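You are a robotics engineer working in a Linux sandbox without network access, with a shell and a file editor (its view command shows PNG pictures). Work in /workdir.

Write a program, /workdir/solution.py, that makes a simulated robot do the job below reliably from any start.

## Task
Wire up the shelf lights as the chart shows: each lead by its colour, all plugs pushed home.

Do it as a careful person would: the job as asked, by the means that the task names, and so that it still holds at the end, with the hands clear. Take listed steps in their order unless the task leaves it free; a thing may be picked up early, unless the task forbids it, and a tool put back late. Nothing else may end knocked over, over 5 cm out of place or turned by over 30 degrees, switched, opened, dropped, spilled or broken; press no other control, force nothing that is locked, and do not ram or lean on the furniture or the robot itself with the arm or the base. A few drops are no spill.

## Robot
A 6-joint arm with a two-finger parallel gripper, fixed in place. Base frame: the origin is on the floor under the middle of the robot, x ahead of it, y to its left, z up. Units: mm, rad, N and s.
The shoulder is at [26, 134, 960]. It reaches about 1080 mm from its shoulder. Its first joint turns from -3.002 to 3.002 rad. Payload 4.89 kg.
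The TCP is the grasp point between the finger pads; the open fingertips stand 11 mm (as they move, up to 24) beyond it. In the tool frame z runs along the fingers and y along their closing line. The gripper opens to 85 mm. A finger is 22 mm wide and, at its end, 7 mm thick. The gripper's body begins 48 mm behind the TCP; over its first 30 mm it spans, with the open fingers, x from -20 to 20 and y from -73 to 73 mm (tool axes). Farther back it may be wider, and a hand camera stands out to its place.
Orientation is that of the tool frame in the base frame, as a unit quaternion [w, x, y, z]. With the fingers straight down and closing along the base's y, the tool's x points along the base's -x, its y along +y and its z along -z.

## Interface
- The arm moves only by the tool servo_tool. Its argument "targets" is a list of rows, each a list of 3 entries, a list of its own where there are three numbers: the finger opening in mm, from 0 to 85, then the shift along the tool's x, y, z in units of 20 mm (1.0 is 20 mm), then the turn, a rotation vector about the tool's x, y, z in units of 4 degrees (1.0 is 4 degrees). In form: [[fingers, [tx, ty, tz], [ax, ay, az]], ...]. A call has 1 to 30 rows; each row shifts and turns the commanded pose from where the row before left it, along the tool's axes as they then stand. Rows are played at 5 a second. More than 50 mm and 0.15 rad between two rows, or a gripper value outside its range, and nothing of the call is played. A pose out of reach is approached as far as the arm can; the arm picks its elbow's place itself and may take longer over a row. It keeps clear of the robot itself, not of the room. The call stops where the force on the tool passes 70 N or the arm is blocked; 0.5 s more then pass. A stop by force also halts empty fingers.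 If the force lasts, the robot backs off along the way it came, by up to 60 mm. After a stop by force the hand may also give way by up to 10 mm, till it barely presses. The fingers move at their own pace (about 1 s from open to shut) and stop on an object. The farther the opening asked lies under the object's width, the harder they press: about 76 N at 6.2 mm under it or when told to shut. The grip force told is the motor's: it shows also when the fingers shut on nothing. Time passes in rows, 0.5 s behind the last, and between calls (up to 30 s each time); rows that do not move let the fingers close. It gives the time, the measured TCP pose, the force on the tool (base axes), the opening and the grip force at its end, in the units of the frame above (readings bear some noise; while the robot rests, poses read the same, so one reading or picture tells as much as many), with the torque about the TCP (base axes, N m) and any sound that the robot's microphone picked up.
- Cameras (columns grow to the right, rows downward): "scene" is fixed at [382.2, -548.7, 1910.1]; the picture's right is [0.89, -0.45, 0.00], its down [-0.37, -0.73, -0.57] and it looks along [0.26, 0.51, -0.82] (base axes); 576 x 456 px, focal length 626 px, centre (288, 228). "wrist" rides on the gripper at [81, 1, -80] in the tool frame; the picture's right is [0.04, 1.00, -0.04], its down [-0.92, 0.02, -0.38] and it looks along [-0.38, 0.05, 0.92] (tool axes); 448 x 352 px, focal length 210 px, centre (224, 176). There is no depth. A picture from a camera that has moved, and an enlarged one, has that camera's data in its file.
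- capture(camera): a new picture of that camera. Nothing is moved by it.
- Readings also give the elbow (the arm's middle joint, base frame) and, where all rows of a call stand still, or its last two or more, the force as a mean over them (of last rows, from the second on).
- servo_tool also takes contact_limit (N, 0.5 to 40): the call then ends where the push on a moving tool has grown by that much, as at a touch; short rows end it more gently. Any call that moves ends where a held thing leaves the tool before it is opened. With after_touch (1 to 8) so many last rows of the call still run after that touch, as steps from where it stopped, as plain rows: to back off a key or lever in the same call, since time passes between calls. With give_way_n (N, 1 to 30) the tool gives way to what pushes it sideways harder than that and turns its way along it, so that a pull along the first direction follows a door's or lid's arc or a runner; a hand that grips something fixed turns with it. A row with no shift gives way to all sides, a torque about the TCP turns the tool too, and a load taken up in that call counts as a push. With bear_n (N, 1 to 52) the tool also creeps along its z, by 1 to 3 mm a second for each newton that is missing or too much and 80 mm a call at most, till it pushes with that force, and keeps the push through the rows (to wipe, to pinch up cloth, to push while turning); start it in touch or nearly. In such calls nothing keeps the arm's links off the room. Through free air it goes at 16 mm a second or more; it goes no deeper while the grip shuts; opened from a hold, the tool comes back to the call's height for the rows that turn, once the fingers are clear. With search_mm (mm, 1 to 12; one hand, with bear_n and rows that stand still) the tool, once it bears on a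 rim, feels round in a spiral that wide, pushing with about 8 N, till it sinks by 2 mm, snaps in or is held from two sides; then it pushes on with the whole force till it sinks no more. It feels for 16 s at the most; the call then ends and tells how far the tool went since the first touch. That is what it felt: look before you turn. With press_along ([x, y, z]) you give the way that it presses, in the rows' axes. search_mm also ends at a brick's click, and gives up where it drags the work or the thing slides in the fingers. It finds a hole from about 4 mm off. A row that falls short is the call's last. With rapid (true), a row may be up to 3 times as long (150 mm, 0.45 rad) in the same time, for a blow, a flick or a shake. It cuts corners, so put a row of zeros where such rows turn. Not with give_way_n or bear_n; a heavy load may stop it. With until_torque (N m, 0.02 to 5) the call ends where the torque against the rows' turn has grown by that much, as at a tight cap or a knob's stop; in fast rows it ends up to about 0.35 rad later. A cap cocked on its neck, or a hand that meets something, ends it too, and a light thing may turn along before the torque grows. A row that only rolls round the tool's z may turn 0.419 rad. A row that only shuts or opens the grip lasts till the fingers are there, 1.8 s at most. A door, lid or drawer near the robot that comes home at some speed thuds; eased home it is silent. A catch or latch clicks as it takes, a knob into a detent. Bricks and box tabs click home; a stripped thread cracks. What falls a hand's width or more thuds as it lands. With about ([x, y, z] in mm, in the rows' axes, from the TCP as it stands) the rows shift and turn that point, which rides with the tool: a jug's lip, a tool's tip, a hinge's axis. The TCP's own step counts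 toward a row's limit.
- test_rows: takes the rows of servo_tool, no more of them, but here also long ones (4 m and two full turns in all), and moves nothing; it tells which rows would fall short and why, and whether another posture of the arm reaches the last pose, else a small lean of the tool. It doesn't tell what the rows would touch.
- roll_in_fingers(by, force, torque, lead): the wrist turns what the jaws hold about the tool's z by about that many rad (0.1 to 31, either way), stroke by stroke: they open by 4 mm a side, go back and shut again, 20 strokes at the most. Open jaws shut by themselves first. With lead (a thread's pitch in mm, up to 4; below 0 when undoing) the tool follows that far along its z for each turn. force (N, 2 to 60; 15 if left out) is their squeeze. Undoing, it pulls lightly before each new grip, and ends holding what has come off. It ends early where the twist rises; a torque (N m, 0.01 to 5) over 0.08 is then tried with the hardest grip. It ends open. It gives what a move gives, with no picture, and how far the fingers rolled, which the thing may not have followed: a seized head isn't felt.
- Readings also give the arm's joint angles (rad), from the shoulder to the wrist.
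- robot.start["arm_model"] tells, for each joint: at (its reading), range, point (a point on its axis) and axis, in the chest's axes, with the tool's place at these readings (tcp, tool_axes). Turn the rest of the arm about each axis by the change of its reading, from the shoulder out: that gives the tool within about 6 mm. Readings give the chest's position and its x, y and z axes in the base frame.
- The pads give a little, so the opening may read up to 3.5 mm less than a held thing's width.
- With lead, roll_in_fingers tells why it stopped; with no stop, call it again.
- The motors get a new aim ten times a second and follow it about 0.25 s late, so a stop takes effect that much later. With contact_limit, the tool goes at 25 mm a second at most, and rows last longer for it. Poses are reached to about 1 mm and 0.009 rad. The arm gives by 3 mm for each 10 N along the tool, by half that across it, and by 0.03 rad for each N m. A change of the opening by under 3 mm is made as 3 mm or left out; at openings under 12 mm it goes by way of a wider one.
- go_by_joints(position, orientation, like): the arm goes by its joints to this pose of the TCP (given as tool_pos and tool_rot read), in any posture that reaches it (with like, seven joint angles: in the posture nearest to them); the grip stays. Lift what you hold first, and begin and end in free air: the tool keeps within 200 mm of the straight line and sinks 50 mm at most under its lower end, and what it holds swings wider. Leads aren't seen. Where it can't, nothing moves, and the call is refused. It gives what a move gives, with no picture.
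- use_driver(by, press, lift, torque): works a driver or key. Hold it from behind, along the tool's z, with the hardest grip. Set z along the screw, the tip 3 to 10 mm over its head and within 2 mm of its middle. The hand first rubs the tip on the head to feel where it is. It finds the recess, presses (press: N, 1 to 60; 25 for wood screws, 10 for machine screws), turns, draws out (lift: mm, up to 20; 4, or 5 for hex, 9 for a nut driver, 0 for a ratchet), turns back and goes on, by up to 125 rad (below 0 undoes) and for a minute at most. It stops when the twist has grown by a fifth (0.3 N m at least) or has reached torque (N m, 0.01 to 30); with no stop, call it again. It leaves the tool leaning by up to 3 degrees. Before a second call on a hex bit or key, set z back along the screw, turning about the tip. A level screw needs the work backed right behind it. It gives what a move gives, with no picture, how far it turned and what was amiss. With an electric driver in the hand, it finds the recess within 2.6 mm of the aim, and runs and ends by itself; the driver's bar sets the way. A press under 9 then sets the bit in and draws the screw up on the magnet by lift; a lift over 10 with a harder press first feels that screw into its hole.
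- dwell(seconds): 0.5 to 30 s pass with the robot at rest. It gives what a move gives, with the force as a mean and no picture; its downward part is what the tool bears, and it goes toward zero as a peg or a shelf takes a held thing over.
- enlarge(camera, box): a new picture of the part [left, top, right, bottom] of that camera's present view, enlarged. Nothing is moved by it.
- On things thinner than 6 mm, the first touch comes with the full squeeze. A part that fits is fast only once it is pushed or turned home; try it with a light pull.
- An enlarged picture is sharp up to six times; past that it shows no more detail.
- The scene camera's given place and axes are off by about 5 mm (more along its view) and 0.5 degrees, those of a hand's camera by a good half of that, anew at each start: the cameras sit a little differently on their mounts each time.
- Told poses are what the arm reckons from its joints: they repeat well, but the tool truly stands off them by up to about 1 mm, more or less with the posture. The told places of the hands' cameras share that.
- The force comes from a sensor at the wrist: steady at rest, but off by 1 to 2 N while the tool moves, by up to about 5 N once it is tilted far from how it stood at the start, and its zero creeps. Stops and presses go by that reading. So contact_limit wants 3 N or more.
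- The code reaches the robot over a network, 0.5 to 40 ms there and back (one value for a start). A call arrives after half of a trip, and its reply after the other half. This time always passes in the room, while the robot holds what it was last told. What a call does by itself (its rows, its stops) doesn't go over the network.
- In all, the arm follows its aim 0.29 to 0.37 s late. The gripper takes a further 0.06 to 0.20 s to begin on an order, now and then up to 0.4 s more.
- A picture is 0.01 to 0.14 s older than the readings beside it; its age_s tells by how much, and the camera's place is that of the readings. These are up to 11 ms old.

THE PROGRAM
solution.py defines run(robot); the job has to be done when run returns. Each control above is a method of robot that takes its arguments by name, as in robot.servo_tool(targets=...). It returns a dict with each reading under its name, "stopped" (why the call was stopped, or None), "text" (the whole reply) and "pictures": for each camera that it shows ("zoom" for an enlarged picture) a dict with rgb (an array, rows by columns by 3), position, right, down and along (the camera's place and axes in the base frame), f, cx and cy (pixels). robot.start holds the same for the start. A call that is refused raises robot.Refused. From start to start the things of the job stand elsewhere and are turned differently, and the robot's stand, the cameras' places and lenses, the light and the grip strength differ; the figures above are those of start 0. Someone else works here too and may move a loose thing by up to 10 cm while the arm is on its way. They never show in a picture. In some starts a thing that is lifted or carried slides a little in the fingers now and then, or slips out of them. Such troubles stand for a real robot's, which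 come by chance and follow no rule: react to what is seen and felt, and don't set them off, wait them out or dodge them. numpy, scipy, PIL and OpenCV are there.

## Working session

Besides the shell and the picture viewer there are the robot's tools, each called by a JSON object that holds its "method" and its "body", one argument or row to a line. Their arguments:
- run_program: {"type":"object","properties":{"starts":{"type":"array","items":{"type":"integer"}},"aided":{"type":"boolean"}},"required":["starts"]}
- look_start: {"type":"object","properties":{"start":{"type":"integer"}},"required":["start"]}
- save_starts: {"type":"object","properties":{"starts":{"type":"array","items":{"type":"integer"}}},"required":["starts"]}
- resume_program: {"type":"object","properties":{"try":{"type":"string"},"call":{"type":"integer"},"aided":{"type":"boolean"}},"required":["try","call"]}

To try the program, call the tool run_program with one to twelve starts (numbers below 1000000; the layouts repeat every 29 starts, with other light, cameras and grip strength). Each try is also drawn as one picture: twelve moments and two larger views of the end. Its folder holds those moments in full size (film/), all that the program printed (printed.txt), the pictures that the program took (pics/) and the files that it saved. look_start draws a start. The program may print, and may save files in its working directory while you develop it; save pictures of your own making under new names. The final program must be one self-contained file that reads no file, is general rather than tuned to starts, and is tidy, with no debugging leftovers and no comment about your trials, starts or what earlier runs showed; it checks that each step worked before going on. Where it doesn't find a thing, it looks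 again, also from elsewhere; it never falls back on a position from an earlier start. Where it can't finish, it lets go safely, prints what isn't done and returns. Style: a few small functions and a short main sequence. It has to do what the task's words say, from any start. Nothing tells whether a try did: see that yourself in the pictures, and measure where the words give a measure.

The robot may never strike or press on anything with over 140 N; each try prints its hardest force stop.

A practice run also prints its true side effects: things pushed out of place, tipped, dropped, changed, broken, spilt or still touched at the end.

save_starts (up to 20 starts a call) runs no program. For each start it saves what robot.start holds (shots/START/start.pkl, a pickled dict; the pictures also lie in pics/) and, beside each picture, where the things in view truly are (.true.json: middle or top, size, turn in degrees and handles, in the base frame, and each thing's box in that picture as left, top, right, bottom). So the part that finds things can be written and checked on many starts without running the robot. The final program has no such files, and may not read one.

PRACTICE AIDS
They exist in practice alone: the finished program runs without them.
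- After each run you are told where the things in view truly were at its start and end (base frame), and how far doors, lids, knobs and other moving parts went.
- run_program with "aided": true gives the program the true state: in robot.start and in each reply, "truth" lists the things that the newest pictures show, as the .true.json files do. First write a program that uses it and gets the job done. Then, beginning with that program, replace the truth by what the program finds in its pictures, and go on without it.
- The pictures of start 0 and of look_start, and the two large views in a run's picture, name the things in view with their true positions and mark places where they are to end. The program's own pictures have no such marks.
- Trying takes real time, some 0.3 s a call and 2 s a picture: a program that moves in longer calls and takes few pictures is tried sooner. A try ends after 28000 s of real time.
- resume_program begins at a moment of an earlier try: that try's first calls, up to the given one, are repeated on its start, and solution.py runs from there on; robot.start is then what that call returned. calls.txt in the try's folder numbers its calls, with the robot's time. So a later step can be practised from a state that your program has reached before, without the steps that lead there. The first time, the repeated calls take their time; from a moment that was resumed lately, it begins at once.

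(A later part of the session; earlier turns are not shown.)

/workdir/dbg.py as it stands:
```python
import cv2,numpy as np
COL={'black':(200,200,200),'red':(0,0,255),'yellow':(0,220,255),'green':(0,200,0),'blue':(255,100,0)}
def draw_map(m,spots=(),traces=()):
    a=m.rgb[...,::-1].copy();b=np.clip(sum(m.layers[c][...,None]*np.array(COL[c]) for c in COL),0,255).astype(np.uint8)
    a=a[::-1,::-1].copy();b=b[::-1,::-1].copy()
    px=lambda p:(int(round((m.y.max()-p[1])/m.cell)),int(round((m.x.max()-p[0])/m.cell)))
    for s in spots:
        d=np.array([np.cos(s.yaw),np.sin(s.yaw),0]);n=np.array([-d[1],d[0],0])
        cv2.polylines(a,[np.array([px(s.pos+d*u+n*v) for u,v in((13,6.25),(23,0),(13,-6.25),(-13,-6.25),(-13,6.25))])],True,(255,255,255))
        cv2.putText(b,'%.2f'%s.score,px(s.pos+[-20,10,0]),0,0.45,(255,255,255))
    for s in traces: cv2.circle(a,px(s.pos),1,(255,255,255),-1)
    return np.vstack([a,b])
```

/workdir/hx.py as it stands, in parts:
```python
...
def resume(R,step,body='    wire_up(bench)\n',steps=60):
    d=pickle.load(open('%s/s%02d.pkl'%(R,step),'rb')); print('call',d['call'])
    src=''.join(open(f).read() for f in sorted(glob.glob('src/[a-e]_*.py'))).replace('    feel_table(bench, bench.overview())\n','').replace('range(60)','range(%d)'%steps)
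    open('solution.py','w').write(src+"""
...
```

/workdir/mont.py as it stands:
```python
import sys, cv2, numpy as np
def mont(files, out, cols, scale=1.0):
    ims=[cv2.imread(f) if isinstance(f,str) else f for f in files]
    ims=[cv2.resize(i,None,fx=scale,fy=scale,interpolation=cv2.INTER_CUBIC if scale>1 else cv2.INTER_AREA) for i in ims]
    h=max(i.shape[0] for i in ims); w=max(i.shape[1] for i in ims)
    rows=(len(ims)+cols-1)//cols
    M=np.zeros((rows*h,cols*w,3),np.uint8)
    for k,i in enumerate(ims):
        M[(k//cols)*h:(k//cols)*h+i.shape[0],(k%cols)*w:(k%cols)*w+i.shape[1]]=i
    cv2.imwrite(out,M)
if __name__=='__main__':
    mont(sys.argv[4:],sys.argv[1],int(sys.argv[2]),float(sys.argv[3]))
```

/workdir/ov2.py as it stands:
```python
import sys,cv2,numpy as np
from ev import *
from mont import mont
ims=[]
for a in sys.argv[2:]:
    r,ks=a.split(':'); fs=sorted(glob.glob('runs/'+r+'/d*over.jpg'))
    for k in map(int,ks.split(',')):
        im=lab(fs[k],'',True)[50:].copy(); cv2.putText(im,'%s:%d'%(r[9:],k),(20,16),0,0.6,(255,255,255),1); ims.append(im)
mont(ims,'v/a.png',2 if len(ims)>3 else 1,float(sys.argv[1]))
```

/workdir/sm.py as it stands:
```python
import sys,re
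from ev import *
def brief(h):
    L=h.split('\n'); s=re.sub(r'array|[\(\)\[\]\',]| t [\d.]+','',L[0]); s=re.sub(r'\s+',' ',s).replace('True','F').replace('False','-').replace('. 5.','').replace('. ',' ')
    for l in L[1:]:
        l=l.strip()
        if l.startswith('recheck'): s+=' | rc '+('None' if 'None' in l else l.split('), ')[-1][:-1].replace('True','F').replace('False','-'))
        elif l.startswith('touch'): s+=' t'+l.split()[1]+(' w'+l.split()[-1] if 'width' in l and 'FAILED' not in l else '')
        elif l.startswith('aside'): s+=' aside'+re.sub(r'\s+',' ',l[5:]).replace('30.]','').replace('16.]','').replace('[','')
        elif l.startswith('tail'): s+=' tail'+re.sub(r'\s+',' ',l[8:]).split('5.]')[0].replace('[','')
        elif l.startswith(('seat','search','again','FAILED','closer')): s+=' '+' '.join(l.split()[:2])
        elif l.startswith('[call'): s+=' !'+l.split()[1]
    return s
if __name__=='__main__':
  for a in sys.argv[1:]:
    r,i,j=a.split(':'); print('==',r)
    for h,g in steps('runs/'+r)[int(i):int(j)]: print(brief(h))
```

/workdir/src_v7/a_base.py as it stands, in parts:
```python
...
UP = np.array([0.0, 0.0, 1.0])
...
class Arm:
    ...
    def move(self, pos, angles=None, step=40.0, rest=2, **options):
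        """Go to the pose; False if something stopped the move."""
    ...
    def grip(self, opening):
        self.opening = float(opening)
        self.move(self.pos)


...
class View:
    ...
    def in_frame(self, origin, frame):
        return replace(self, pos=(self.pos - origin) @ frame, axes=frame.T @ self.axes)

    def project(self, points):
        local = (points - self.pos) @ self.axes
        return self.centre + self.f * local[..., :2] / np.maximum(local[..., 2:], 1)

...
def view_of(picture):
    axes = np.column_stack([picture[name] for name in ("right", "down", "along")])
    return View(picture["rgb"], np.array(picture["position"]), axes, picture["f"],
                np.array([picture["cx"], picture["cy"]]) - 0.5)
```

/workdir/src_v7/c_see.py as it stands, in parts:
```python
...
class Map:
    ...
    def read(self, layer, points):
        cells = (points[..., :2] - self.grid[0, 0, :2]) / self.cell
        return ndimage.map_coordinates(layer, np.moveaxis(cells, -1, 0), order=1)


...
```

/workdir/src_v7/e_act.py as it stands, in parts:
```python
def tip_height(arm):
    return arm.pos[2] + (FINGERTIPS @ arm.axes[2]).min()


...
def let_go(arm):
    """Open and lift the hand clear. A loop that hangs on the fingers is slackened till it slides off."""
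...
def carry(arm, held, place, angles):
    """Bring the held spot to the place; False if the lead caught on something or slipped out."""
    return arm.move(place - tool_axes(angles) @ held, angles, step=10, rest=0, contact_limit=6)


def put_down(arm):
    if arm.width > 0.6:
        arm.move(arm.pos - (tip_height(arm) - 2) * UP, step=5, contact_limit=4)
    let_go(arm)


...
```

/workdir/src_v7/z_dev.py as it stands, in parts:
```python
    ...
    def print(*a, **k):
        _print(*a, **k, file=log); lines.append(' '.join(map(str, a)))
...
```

```bash
cd /workdir && python3 sm.py 042_start2910:0:60 | cut -c1-170
```

```text
== 042_start2910
0 black -152 188 1.55 0 F 0.0 | rc 0.78, F t0.2 w12.3 tail -63. 446.  seat 0
1 black -108 519 4.75 78 - 1.0 | rc 1.0, - t0.0 w2.1 aside -115. 630.  4.8
2 black -131 528 4.92 0 F 0.7 | rc 0.92, F t7.1
3 black -144 581 5.03 54 - 1.0 | rc 0.98, - t-0.1 w2.9 aside -175. 730.  4.81
4 black -169 668 4.83 0 F 0.7 | rc 0.86, F t6.4
5 black -169 668 4.82 0 F 1.9 | rc 0.87, F t6.1
6 None
7 black -169 667 4.81 0 F 3.1 | rc 0.87, F t6.4
8 None
9 black -173 709 4.86 42 - 4.0 | rc None FAILED take
10 None
11 black -169 668 4.81 0 F 4.3 | rc 0.89, F t6.1
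12 None
13 black -169 667 4.8 0 F 5.5 | rc 0.86, F t6.4
14 None
15 black -173 709 4.91 42 - 5.2 | rc None FAILED take
16 black -149 755 3.21 102 - 1.0 | rc 0.96, - t-0.0 w1.1
17 None
18 None
19 black -174 711 4.89 42 - 6.4 | rc None FAILED take
20 None
21 None
22 black -169 669 4.79 0 F 6.7 | rc 0.87, F t5.8 w12.7 aside -75. 450.  4.8
23 black -71 514 5.48 0 F 0.0 | rc 0.92, F t0.1 w12.7 seat 1
24 red -74 147 0.86 0 F 0.7 | rc 1.0, F t3.4 w12.3 aside -65. 130.  0.87
25 yellow -127 524 5.13 42 - -2.0 | rc 1.0, - t0.2 w2.1 aside -175. 540.  5.67
26 yellow -139 508 5.43 0 - -2.3 | rc 0.99, - t3.7 w12.3 aside -75. 490.  5.43
27 red -93 98 0.94 42 - 1.0 | rc 0.98, - t0.1 w1.1 aside -105. 40.  1.2
28 red -94 74 1.15 0 F 0.0 | rc 0.99, F t0.2 w12.3 tail -72. 332.  seat 2
29 red -69 330 5.23 0 F 0.0 | rc 0.99, F t-0.1 w12.7 seat 3
30 blue -142 877 1.27 0 F 0.1 | rc 0.94, F t-0.2 w12.7 tail -79. 386.  !607 seat 9 closer [-203.
31 blue -174 22 3.0 160 - 1.0 | rc 1.0, - t0.1 w0.4 FAILED take closer [-203.
32 blue -198 26 2.85 136 - 1.2 | rc 0.95, - t0.1 w0.8 aside -65. 270.  3.99 hangs !651 FAILED aside closer [-203.
33 blue -174 21 3.03 160 - 2.2 | rc 1.0, - t0.3 w0.4 FAILED take closer [-203.
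34 blue -198 25 2.83 136 - 2.4 | rc 0.95, - t0.1 w0.8 aside -65. 270.  4.03 hangs !692 FAILED aside closer [-203.
35 None closer [-204.
36 blue -174 21 2.99 160 - 3.4 | rc 0.99, - t0.1 w0.4 FAILED take closer [-203.
37 None closer [-204.
38 blue -198 26 2.84 136 - 3.6 | rc 0.95, - t0.1 w0.8 aside -65. 200.  3.84 hangs !757 FAILED aside closer [-203.
39 None closer [-204.
40 blue -174 20 3.03 160 - 4.6 | rc 1.0, - t0.2 w0.0 FAILED take closer [-203.
41 None closer [-204.
42 blue -198 24 2.78 136 - 4.8 | rc 0.95, - t-0.1 w1.1 aside -65. 260.  3.99 hangs !822 FAILED aside closer [-203.
43 None closer [-204.
44 blue -174 19 3.02 160 - 5.8 | rc 1.0, - t0.1 w0.4 FAILED take closer [-203.
45 None closer [-204.
46 blue -198 23 2.77 136 - 6.0 | rc 0.95, - t0.2 w1.1 aside -65. 200.  3.83 hangs !887 FAILED aside closer [-203.
47 None closer [-204.
48 None closer [-203.
49 green -137 85 3.97 0 F 6.0 | rc 0.99, F t0.0 w12.3 tail -153. 411.  seat 8 closer [-203.
50 None closer [-204.
51 None closer [-204.
52 green -133 421 1.39 0 F 6.0 | rc 0.99, F t0.3 w12.3 seat 5 closer [-203.
53 None closer [-204.
54 None closer [-203.
55 yellow -75 491 5.36 0 F 6.0 | rc 0.99, F t-0.1 w12.3 tail -153. 411.  !1050 FAILED carry closer [-203.
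56 None closer [-204.
57 None closer [-203.
58 yellow -115 443 4.89 0 F 6.0 | rc 0.96, F t4.0 w12.7 aside -135. 420.  4.93 closer [-203.
59 None
```

```bash
cd /workdir && python3 ov2.py 0.7 042_start2910:2,4,16,30,31,55 && echo ok
```

```text
ok
```

View /workdir/v/a.png

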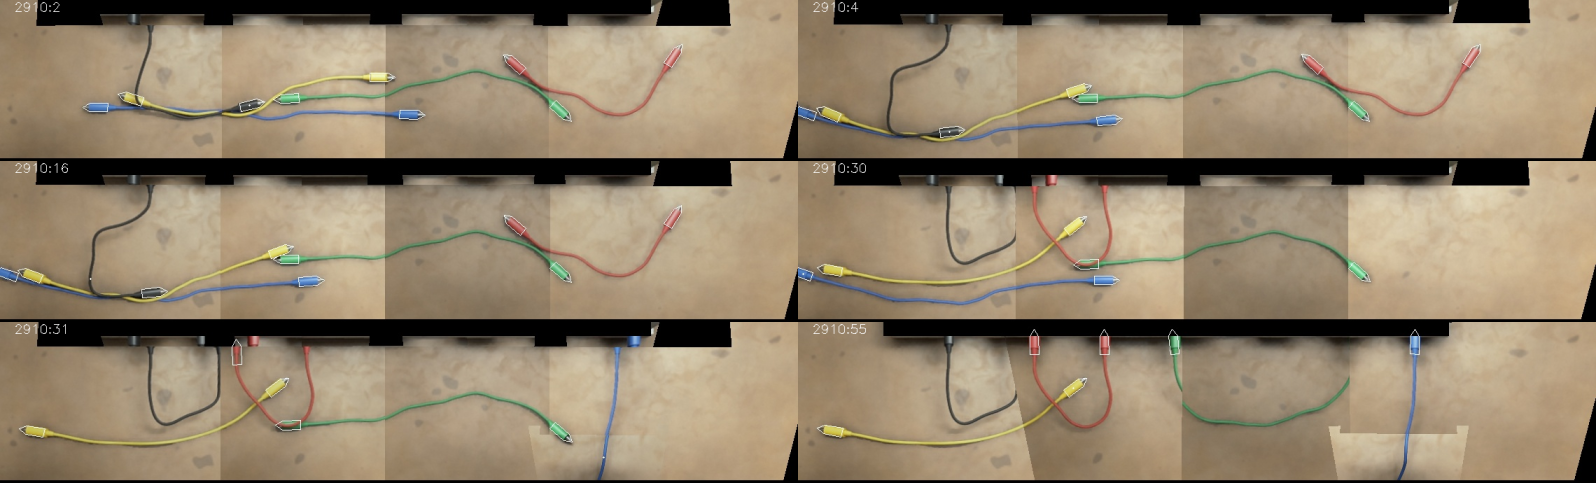

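```bash
cd /workdir && cat hs.py && grep -n "^65[0-3] " runs/042_start2910/calls.txt | cut -c1-260; grep -A8 "^32 t" runs/042_start2910/log.txt | cut -c1-220; ls start0/pics; python3 - <<'E'
import json,glob
f=sorted(glob.glob('shots/10/pics/*scene.true.json')+glob.glob('shots/10/*scene.true.json'))[0]
d=json.load(open(f))
for t in (d if isinstance(d,list) else d.get('things',d)):
    if 'plug' not in str(t)[:60] and 'lead' not in str(t)[:60]: print(str(t)[:170])
E
```

```text
import hx,sys
BODY='''    global carry, let_go
    c0,l0,k=carry,let_go,[0]
    def shot():
        k[0]+=1; v=view_of(robot.capture(camera='scene')['pictures']['scene']).in_frame(arm.origin,arm.frame)
        p=np.clip(v.project(arm.pos*[1,1,0]),[144,114],[432,342]); z=robot.enlarge(camera='scene',box=[int(p[0]-144),int(p[1]-114),int(p[0]+144),int(p[1]+114)])['pictures']['zoom']['rgb']
        w=robot.capture(camera='wrist')['pictures']['wrist']['rgb']
        cv2.imwrite('x%02d.png'%k[0],np.vstack([cv2.resize(z,(448,352)),w])[...,::-1])
    def carry(*a):
        r=c0(*a); shot(); return r
    def let_go(a):
        shot(); l0(a); shot()
    wire_up(bench)
'''
hx.resume('runs/'+sys.argv[1],int(sys.argv[2]),BODY,steps=int(sys.argv[3]))
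650:650 1307.8 s enlarge
651:651 1311.3 s servo_tool
652:652 1314.8 s servo_tool
653:653 1316.6 s servo_tool
32 t 1295.2 ('blue', array([-198.,   26.,    5.]), 2.85, 136, False, 1.2)
   recheck (array([-194.5,   25.3,    2.2]), array([6., 0., 0.]), 0.95, False)
   touch 0.1 off [0.2 0.3 0.1] width 0.8
   aside [-65. 270.  16.] 3.99 hangs 
   [call 651 t 1311 stopped in row 6: the force on the tool changed by as much as was asked; the commanded pose now lies on the ro [] F [4.6, -0.7, -2.0] w 0.8]
   FAILED aside
   closer [-203.   28.    5.] 1.0 130
33 t 1337.2 ('blue', array([-174.,   21.,    5.]), 3.03, 160, False, 2.2)
   recheck (array([-177.2,   20.9,    2.2]), array([3., 0., 0.]), 1.0, False)
000_scene.json
000_scene.png
000_wrist.json
000_wrist.png
{'name': 'wiring chart', 'centre': [923.0, 345.0, 871.0], 'size': [402.0, 184.0, 254.0], 'yaw': -62.0, 'tilt': 0, 'foot_top_z': [744.0, 998.0], 'box': [96, 23, 259, 228]}
```

View /workdir/start0/pics/000_scene.png

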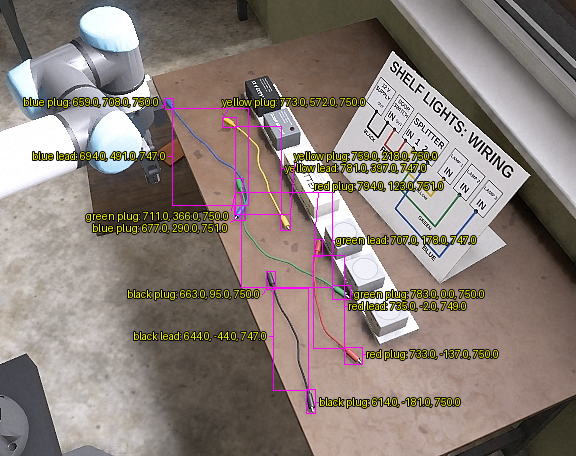

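```bash
cd /workdir && cat > x1.py <<'E'
import hx
BODY='''    k=[0]
    def shot():
        k[0]+=1; v=view_of(robot.capture(camera='scene')['pictures']['scene']).in_frame(arm.origin,arm.frame)
        p=np.clip(v.project(arm.pos*[1,1,0]),[144,114],[432,342]); z=robot.enlarge(camera='scene',box=[int(p[0]-144),int(p[1]-114),int(p[0]+144),int(p[1]+114)])['pictures']['zoom']['rgb']
        w=robot.capture(camera='wrist')['pictures']['wrist']['rgb']
        cv2.imwrite('x%02d.png'%k[0],np.vstack([cv2.resize(z,(448,352)),w])[...,::-1])
    a=(-0.14,0,0)
    arm.move(np.array([-174.,22,100]),a)
    arm.move(np.array([-174.,22,20]),a,step=2.5,contact_limit=4); print(tip_height(arm)); shot()
    z=arm.pos[2]-tip_height(arm)+0.7
    for x,y,yaw in ((-130,80,0),(-90,160,0),(-80,240,0),(-80,320,0)):
        r=arm.move(np.array([x,y,z]),(yaw,0,0),step=10,contact_limit=6); print(r,arm.pos,tip_height(arm),arm.force); shot()
    let_go(arm); shot()
'''
hx.resume('runs/042_start2910',31,BODY)
E
python3 x1.py
```

```text
call 613
```

{"method": "resume_program", "body": {
  "try": "042_start2910",
  "call": 613
}}

```text
start 2910: the program ran to its end; ended at 1276 s after 34 calls; force stops 0; side effects: none; picture: runs/043_start2910/film.png
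truly, at the start (base frame, mm): black lead middle [524.0, 32.0, 747.0]; black plug middle [513.0, 172.0, 750.0], turned 9.0 degrees; black plug middle [533.0, -109.0, 750.0], turned 9.0 degrees; red lead middle [564.0, 16.0, 747.0]; red plug middle [594.0, 142.0, 750.0], turned -31.0 degrees; red plug middle [631.0, -77.0, 750.0], turned -120.0 degrees; yellow lead middle [503.0, 505.0, 748.0]; yellow plug middle [480.0, 677.0, 750.0], turned -155.0 degrees; yellow plug middle [552.0, 336.0, 750.0], turned 5.0 degrees; green lead middle [534.0, 258.0, 747.0]; green plug middle [512.0, 456.0, 750.0], turned 10.0 degrees; green plug middle [490.0, 81.0, 750.0], turned -88.0 degrees; blue lead middle [482.0, 505.0, 747.0]; blue plug middle [463.0, 725.0, 750.0], turned 10.0 degrees; blue plug middle [506.0, 286.0, 750.0], turned 170.0 degrees
truly, at the end (base frame, mm): black lead middle [522.0, 619.0, 773.0]; black plug middle [591.0, 669.0, 779.0], turned -42.0 degrees; black plug middle [601.0, 581.0, 780.0], turned -77.0 degrees; red lead middle [539.0, 474.0, 770.0]; red plug middle [607.0, 537.0, 779.0], turned -75.0 degrees; red plug middle [618.0, 447.0, 779.0], turned -81.0 degrees; yellow lead middle [468.0, 636.0, 750.0]; yellow plug middle [449.0, 812.0, 750.0], turned 178.0 degrees; yellow plug middle [551.0, 483.0, 750.0], turned 45.0 degrees; green lead middle [594.0, 316.0, 747.0]; green plug middle [488.0, 476.0, 750.0], turned 48.0 degrees; green plug middle [571.0, 206.0, 750.0], turned -105.0 degrees; blue lead middle [622.0, 157.0, 782.0]; blue plug middle [671.0, 5.0, 779.0], turned -87.0 degrees; blue plug middle [490.0, 266.0, 750.0], turned -90.0 degrees
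{0, 1, 2, 3, 9} {0, 1, 2, 3, 9} failed steps 0 aside 0
```

```bash
cd /workdir && cat runs/043_start2910/log.txt | cut -c1-200; python3 - <<'E'
import cv2,glob
from mont import mont
mont([cv2.imread(f) for f in sorted(glob.glob('runs/043_start2910/x*.png'))],'v/a.png',6,0.6)
E
```

```text
0.06795011180809851
True [-129.7   79.9   24.6] 0.549084187747237 [-0.8 -1.4  0.5]
   [call 11 t 1253 stopped in row 9: the force on the tool changed by as much as was asked; the commanded pose now lies on the ro [] F [0.7, -1.4, 0.1] w 19.9]
False [-98.4 143.5  24.7] 0.6197298428785807 [ 0.5 -1.5  0.1]
True [-80.8 239.7  25. ] 0.9490841877472143 [-0.4 -3.   1. ]
   [call 19 t 1260 stopped in row 3: the force on the tool changed by as much as was asked; the commanded pose now lies on the ro [] F [-0.4, -2.8, 0.3] w 19.9]
False [-79.7 250.8  26. ] 1.9186461756864333 [-0.7 -2.7  0.3]
{0, 1, 2, 3, 9} {0, 1, 2, 3, 9}
```

View /workdir/v/a.png

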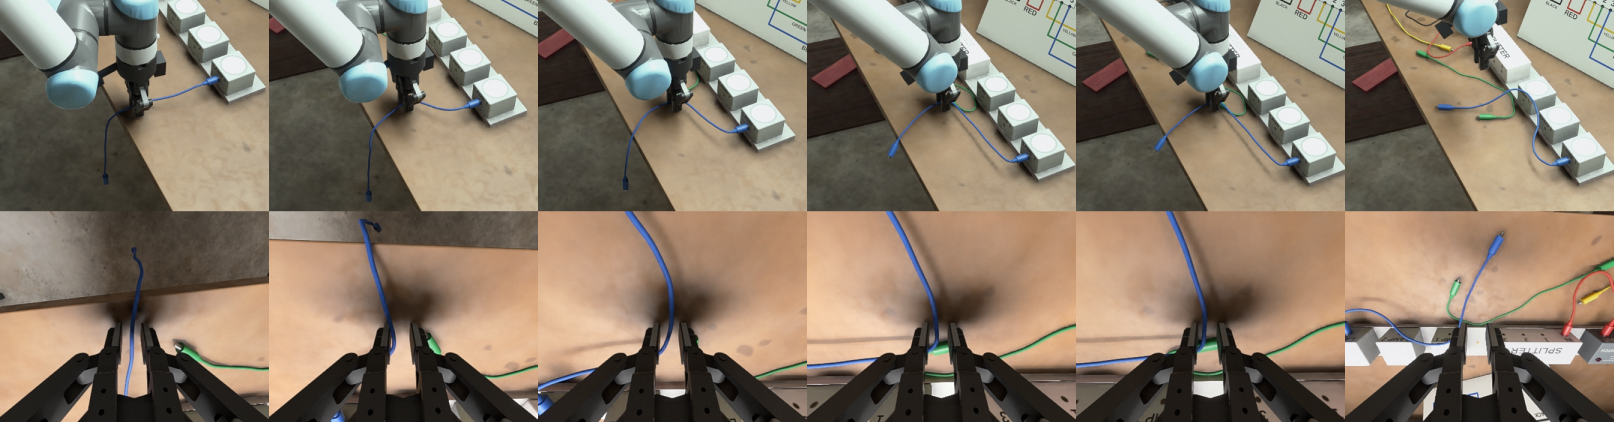

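```bash
cd /workdir && python3 - <<'E'
s=open('x1.py').read()
i=s.index("    a=(-0.14"); j=s.index("'''\nhx")
s=s[:i]+'''    a=(-0.14,0,0)
    arm.move(np.array([-190.,24.5,100]),a)
    arm.move(np.array([-190.,24.5,20]),a,step=2.5,contact_limit=4); print(tip_height(arm)); arm.grip(0); shot()
    held=22*UP
    for p,yaw in (((-60,-90,165),0.6),((-30,0,195),0),((-50,110,150),-0.7),((-65,160,16),-0.9)):
        r=carry(arm,held,np.array(p,float),(yaw,0,0)); print(r,arm.pos,tip_height(arm),arm.force); shot()
    put_down(arm); shot()
'''+s[j:]
open('x1.py','w').write(s)
E
python3 x1.py
```

```text
call 613
```

{"method": "resume_program", "body": {
  "try": "042_start2910",
  "call": 613
}}

```text
start 2910: the program ran to its end; ended at 1294 s after 37 calls; force stops 0; side effects: none; picture: runs/044_start2910/film.png
truly, at the start (base frame, mm): black lead middle [524.0, 32.0, 747.0]; black plug middle [513.0, 172.0, 750.0], turned 9.0 degrees; black plug middle [533.0, -109.0, 750.0], turned 9.0 degrees; red lead middle [564.0, 16.0, 747.0]; red plug middle [594.0, 142.0, 750.0], turned -31.0 degrees; red plug middle [631.0, -77.0, 750.0], turned -120.0 degrees; yellow lead middle [503.0, 505.0, 748.0]; yellow plug middle [480.0, 677.0, 750.0], turned -155.0 degrees; yellow plug middle [552.0, 336.0, 750.0], turned 5.0 degrees; green lead middle [534.0, 258.0, 747.0]; green plug middle [512.0, 456.0, 750.0], turned 10.0 degrees; green plug middle [490.0, 81.0, 750.0], turned -88.0 degrees; blue lead middle [482.0, 505.0, 747.0]; blue plug middle [463.0, 725.0, 750.0], turned 10.0 degrees; blue plug middle [506.0, 286.0, 750.0], turned 170.0 degrees
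truly, at the end (base frame, mm): black lead middle [522.0, 619.0, 773.0]; black plug middle [591.0, 669.0, 779.0], turned -42.0 degrees; black plug middle [601.0, 581.0, 780.0], turned -77.0 degrees; red lead middle [539.0, 474.0, 770.0]; red plug middle [607.0, 537.0, 779.0], turned -75.0 degrees; red plug middle [618.0, 447.0, 779.0], turned -81.0 degrees; yellow lead middle [468.0, 636.0, 750.0]; yellow plug middle [449.0, 812.0, 750.0], turned 178.0 degrees; yellow plug middle [551.0, 483.0, 750.0], turned 45.0 degrees; green lead middle [548.0, 260.0, 747.0]; green plug middle [502.0, 454.0, 750.0], turned 18.0 degrees; green plug middle [539.0, 72.0, 750.0], turned -31.0 degrees; blue lead middle [509.0, 72.0, 740.0]; blue plug middle [671.0, 5.0, 780.0], turned -104.0 degrees; blue plug middle [435.0, 99.0, 568.0], turned 164.0 degrees
{0, 1, 2, 3, 9} {0, 1, 2, 3, 9} failed steps 0 aside 0
```

```bash
cd /workdir && cat > xs.py <<'E'
import cv2,glob,sys
from mont import mont
R=sorted(glob.glob('runs/*'))[-1]; print(R); print(''.join(l[:200].rstrip()+'\n' for l in open(R+'/log.txt')))
mont([cv2.imread(f) for f in sorted(glob.glob(R+'/x*.png'))[:12]],'v/a.png',6,0.6)
E
python3 xs.py
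```

```text
runs/044_start2910
-0.03203884104600618
   [call 8 t 1256 stopped in row 22: the force on the tool changed by as much as was asked; the commanded pose now lies on the r [] F [0.4, 0.5, -1.4] w 1.1]
False [-76.8 -75.3 165.1] 141.1239574631979 [ 0.5  0.4 -1.4]
   [call 12 t 1259 stopped in row 5: the force on the tool changed by as much as was asked; the commanded pose now lies on the ro [] F [0.2, 1.3, -6.0] w 1.1]
False [-60.1 -47.2 183.2] 159.13793595782158 [ 0.4  1.3 -6. ]
   [call 16 t 1265 stopped in row 14: the force on the tool changed by as much as was asked; the commanded pose now lies on the r [] F [-0.5, -3.0, -4.4] w 1.1]
False [-53.3  74.7 173.1] 149.09602374199073 [-0.9 -2.9 -4.4]
   [call 20 t 1272 stopped in row 17: the force on the tool changed by as much as was asked; the commanded pose now lies on the r [] F [0.7, -4.4, 0.3] w 1.1]
False [-62.6 154.4  48.9] 24.83466333460498 [ 0.2 -4.5  0.3]
{0, 1, 2, 3, 9} {0, 1, 2, 3, 9}
```

View /workdir/v/a.png

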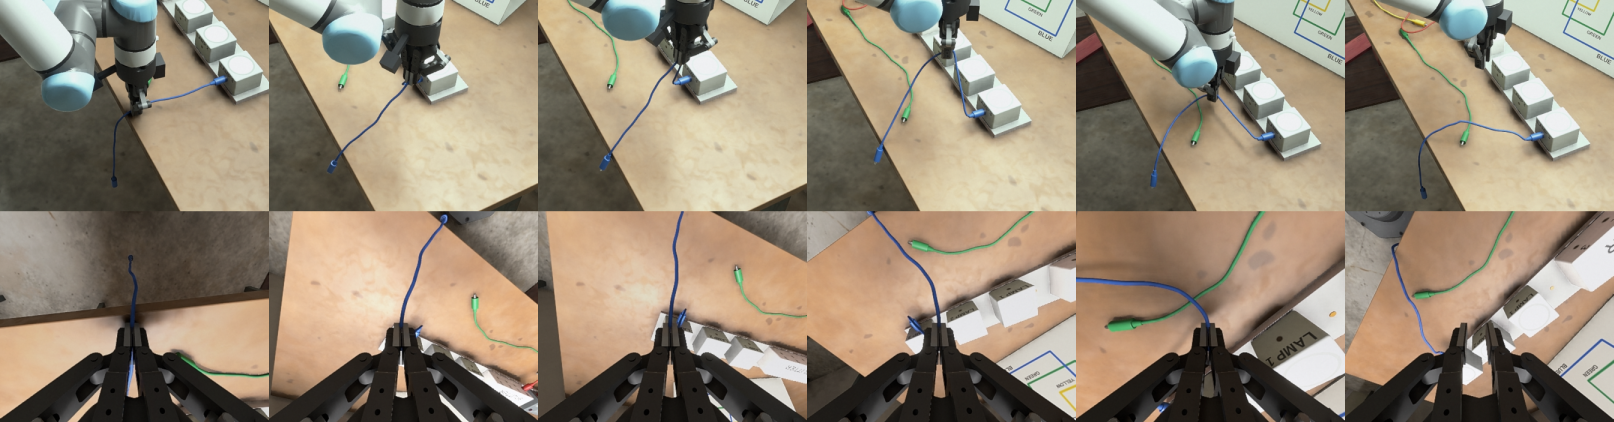

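```bash
cd /workdir && grep -B2 -A3 -E "touch (7|8)\.[0-9] .*width" runs/033_start2027/log.txt | cut -c1-200 | head -24; python3 sm.py 042_start5800:0:16 | cut -c1-170; grep -E "press|push snap|\[call" runs/042_start5800/log.txt | cut -c1-170 | head -40
```

```text
12 t 755.7 ('yellow', array([-36., 380.,   5.]), 4.61, 0, False, 1.7)
   recheck (array([-36.4, 381.7,   6.2]), array([4.6, 0. , 0.1]), 1.0, True)
   touch 8.3 off [-1.  -0.2  8.3] width 0.0
   FAILED take
13 t 796.4 ('yellow', array([-37., 380.,   5.]), 4.6, 0, False, 2.6)
   recheck (array([-37.3, 381.2,   6.2]), array([4.6, 0. , 0.1]), 1.0, True)
   touch 7.1 off [-0.5  0.3  7.2] width 10.3
   FAILED take
14 t 831.6 None
15 t 844.0 ('yellow', array([-37., 381.,   5.]), 4.57, 0, True, 0.9)
== 042_start5800
0 red -67 128 1.19 102 - -2.0 | rc 1.0, - t-0.1 w1.2 aside -126. 30.  1.15
1 black -149 185 1.5 0 F 0.0 | rc 0.84, F t-0.2 w12.4 tail -154. 494.  seat 0
2 black -120 512 4.52 72 - 1.0 | rc 0.99, - t0.0 w1.2 aside -156. 630.  4.95 closer [-206.
3 black -201 521 4.31 42 - 1.0 | rc 0.91, - t-0.1 w7.2 aside -96. 540.  3.15 hangs
4 black -94 562 1.76 0 F 0.0 | rc 0.77, F t3.6 w12.4 aside -156. 520.  1.78
5 black -158 534 2.38 0 F 0.0 | rc 0.86, F t3.8 w13.2 aside -156. 520.  1.87 !205
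6 black -179 544 2.34 0 F 0.0 | rc 0.85, F t3.3 w13.7 aside -156. 520.  1.83
7 black -173 536 2.38 0 F 2.4 | rc 0.88, F t3.2 w13.2 aside -156. 520.  1.87
8 None
9 black -179 539 2.25 0 F 2.4 | rc 0.89, F t2.8 w12.4 aside -156. 520.  1.77
10 None
11 black -175 537 2.28 0 F 4.8 | rc 0.89, F t3.0 w12.4 aside -156. 520.  1.79
12 None
13 black -178 538 2.23 0 F 4.8 | rc 0.9, F t3.1 w12.4 aside -156. 520.  1.76
14 None
15 None
   push snap False 0.9 [-16.6  -5.4   1.5] 12.4
      press True -0.8 [-19.5  -3.9   2.7] 12.4 -0.02
   [call 205 t 392  ['heard: thud'] F [0.0, -0.3, -0.1] w 18.4]
   push snap False 2.2 [-17.5  -3.5   4.8] 12.4
      press False 2.1 [-27.   -6.1   4.6] 12.4 -0.02
      press True -0.1 [-28.6  -3.5   4.1] 12.4 -0.02
   push snap True 1.2 [-17.8  -3.1   5.6] 12.4
   push snap False 3.3 [-22.2   0.9   5.9] 12.4
      press False 2.7 [-29.1   0.5   5.9] 12.4 -0.02
      press False 2.6 [-36.5   0.8   6.1] 12.4 -0.03
      press False 0.9 [-39.6   0.6   4.1] 12.4 -0.03
      press False 0.9 [-51.7   0.8   6.6] 12.4 -0.03
      press False 0.8 [-53.7  -0.4   5.5] 12.4 -0.03
      press False 0.9 [-56.3  -2.2   3.4] 12.4 -0.03
      press False 0.8 [-57.2   0.8   3.9] 12.4 -0.04
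      press True -1.7 [-47.9   0.6  -0.3] 12.4 0.01
   [call 516 t 1020  ['heard: thud'] F [-0.3, 0.3, -0.3] w 19.9]
   push snap False 3.4 [-20.8  -2.7   3.9] 13.2
      press True 1.0 [-19.8  -2.    3.9] 13.2 -0.02
   push snap False 1.3 [-17.5  -0.9   5.7] 12.4
      press True -0.2 [-22.3  -2.5   4.7] 12.4 -0.02
   push snap False 1.4 [-17.5  -2.8   3.7] 12.4
      press True -0.5 [-20.9  -3.2   3.8] 12.4 -0.01
   push snap False 1.6 [-13.4  -1.9  -1.7] 12.4
      press True -0.4 [-17.4  -0.5   2. ] 12.4 -0.01
   push snap True 0.3 [-17.5  -1.7   3.3] 12.4
   [call 926 t 1776  ['heard: thud'] F [-0.4, 0.3, -0.5] w 20.4]
   push snap False 3.6 [-21.6  -6.8   7.2] 13.2
      press False 3.5 [-32.3  -7.8   7.9] 13.2 -0.03
      press False 3.4 [-38.3  -6.9   7.1] 13.2 -0.03
      press False 3.4 [-44.5  -6.6   6.5] 13.2 -0.04
      press False 3.0 [-51.4  -5.4   6.4] 13.2 -0.05
      press False 3.0 [-55.8  -5.8   4.7] 13.2 -0.05
      press False 2.9 [-55.3  -3.3   3.3] 13.2 -0.05
      press False 2.9 [-55.5  -3.5   3.3] 13.2 -0.05
      press False 2.6 [-55.6  -0.8   2.5] 13.2 -0.0
      press False 1.3 [-53.2   0.7   1.6] 13.2 0.05
      press False 0.4 [-53.8   0.7   0. ] 13.2 0.1
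      press False -0.4 [-51.6   1.5  -1. ] 13.2 0.15
      press False -0.6 [-56.4  -0.1  -1.7] 13.2 0.11
```

```bash
cd /workdir && grep -E "press|push snap|\[call|again|seat" runs/042_start5800/log.txt | cut -c1-170 | tail -n +49 | head -22; python3 sm.py 042_start5800:16:24 | cut -c1-170; python3 - <<'E'
import glob,re,numpy as np
# all rocking episodes
for f in sorted(glob.glob('runs/03[2-5]*/log.txt')+glob.glob('runs/042*/log.txt')):
    for ep in re.split(r'push snap|again',open(f).read())[1:]:
        P=re.findall(r'press (\w+) ([-\d.]+) \[ *([-\d.]+)',ep)
        if len(P)>7: print(f[5:-8],[(p[1]) for p in P[6:]],P[-1][0],P[-1][2])
E
python3 ov2.py 0.7 042_start5800:4,5,9,16
```

```text
      press False 3.4 [-44.5  -6.6   6.5] 13.2 -0.04
      press False 3.0 [-51.4  -5.4   6.4] 13.2 -0.05
      press False 3.0 [-55.8  -5.8   4.7] 13.2 -0.05
      press False 2.9 [-55.3  -3.3   3.3] 13.2 -0.05
      press False 2.9 [-55.5  -3.5   3.3] 13.2 -0.05
      press False 2.6 [-55.6  -0.8   2.5] 13.2 -0.0
      press False 1.3 [-53.2   0.7   1.6] 13.2 0.05
      press False 0.4 [-53.8   0.7   0. ] 13.2 0.1
      press False -0.4 [-51.6   1.5  -1. ] 13.2 0.15
      press False -0.6 [-56.4  -0.1  -1.7] 13.2 0.11
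      press False -0.9 [-57.7  -0.9  -1.4] 13.2 0.07
      press False -1.3 [-54.8   0.1  -1.4] 13.2 0.01
      press False -2.1 [-55.8  -1.6  -3.7] 13.2 -0.04
      press False -2.2 [-65.9  -7.3  -3.4] 13.2 -0.07
   [call 1012 t 1907 stopped in row 3: the force on the tool passed its limit at 112 N (the readings are from after the stop); the  [] F [-10.2, -1.3, 3.1] w 13.2]
      press False -2.1 [-10.1  -2.1   3.1] 13.2 -0.07
      press False -2.2 [-5.9 -2.5  3.9] 13.2 -0.03
      press False -2.2 [-5.4  0.3  3.3] 13.2 0.02
   seat 1 [-7.3  2.2  0. ] 0.11 0.78
   again 1 6.8
      press False 8.2 [-11.3  -1.7   1.3] 6.8 -0.01
      press False 8.2 [-17.3  -2.4   2.5] 6.8 -0.01
== 042_start5800
16 red -82 119 0.98 0 F 6.1 | rc 0.99, F t-0.2 w12.4 tail -156. 363.  seat 2
17 None
18 None
19 red -143 328 4.71 0 F 6.0 | rc 1.0, F t0.1 w12.8 seat 3
20 None
21 None
22 blue -159 454 3.23 0 F 6.0 | rc 0.99, F t-0.1 w12.8 tail -156. 361.  seat 9
23 black -158 522 2.29 0 F 1.2 | rc 0.88, F t3.1 w12.4 aside -156. 520.  1.76 !516
032_start0 ['1.2', '-0.4', '-1.9'] True -49.5
032_start15 ['4.3', '3.8', '3.4', '2.3', '1.5', '1.4', '1.0', '0.3', '-0.2', '-0.8', '-1.3', '-1.8', '-4.0'] True -51.6
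032_start22 ['3.0', '2.1', '-0.8'] True -47.
032_start25 ['1.2', '-0.0', '-1.8'] True -51.
032_start27 ['2.6', '2.0', '0.4', '-1.1'] True -52.1
032_start28 ['0.8', '-1.6'] True -50.
033_start2008 ['2.1', '0.2', '-3.2', '-3.5', '-3.4', '-3.6', '-3.5', '-2.9', '-2.3', '-2.0', '-0.7', '-2.0', '-2.4'] False -29.6
033_start50002 ['-2.4', '-2.7', '-2.8', '-2.7', '-2.6', '-2.9', '-2.6', '-2.7', '-2.7', '-2.6', '-2.4', '-2.3', '-2.1'] False 9.6
033_start50009 ['-2.0', '-4.1', '-4.0', '-3.6', '-3.5', '-3.4', '-3.4', '-3.4', '-3.3', '-3.1', '-2.4', '-2.4', '-2.5'] False 0.5
033_start50015 ['-1.8', '-1.3', '-1.0', '-1.0', '-0.9', '-1.8', '-2.4', '-2.5', '-2.4', '-2.1', '-2.2', '-2.3', '-2.4'] False -28.7
033_start777013 ['0.1', '-3.0', '-3.7', '-3.4', '-3.2', '-3.3', '-3.7', '-3.5', '-3.1', '-2.3', '-1.1', '-2.5', '-3.1'] False -6.8
035_start2908 ['3.1', '2.5', '1.3', '-1.1'] True -50.6
035_start2910 ['-1.5', '-1.7', '-1.7', '-1.9', '-2.0', '-2.1', '-1.9', '-5.0'] True -25.1
042_start5800 ['0.8', '-1.7'] True -47.9
042_start5800 ['2.9', '2.6', '1.3', '0.4', '-0.4', '-0.6', '-0.9', '-1.3', '-2.1', '-2.2', '-2.1', '-2.2', '-2.2'] False -5.4
042_start5804 ['-0.4', '-1.7'] True -52.3
042_start5811 ['1.3', '-1.7'] True -47.5
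042_start5811 ['0.4', '-1.6'] True -48.3
042_start5812 ['2.8', '-3.7', '-3.5', '-3.5', '-3.3', '-3.4', '-3.5', '-3.3', '-3.6', '-3.5', '-3.7', '-3.6', '-2.9'] False 6.9
```

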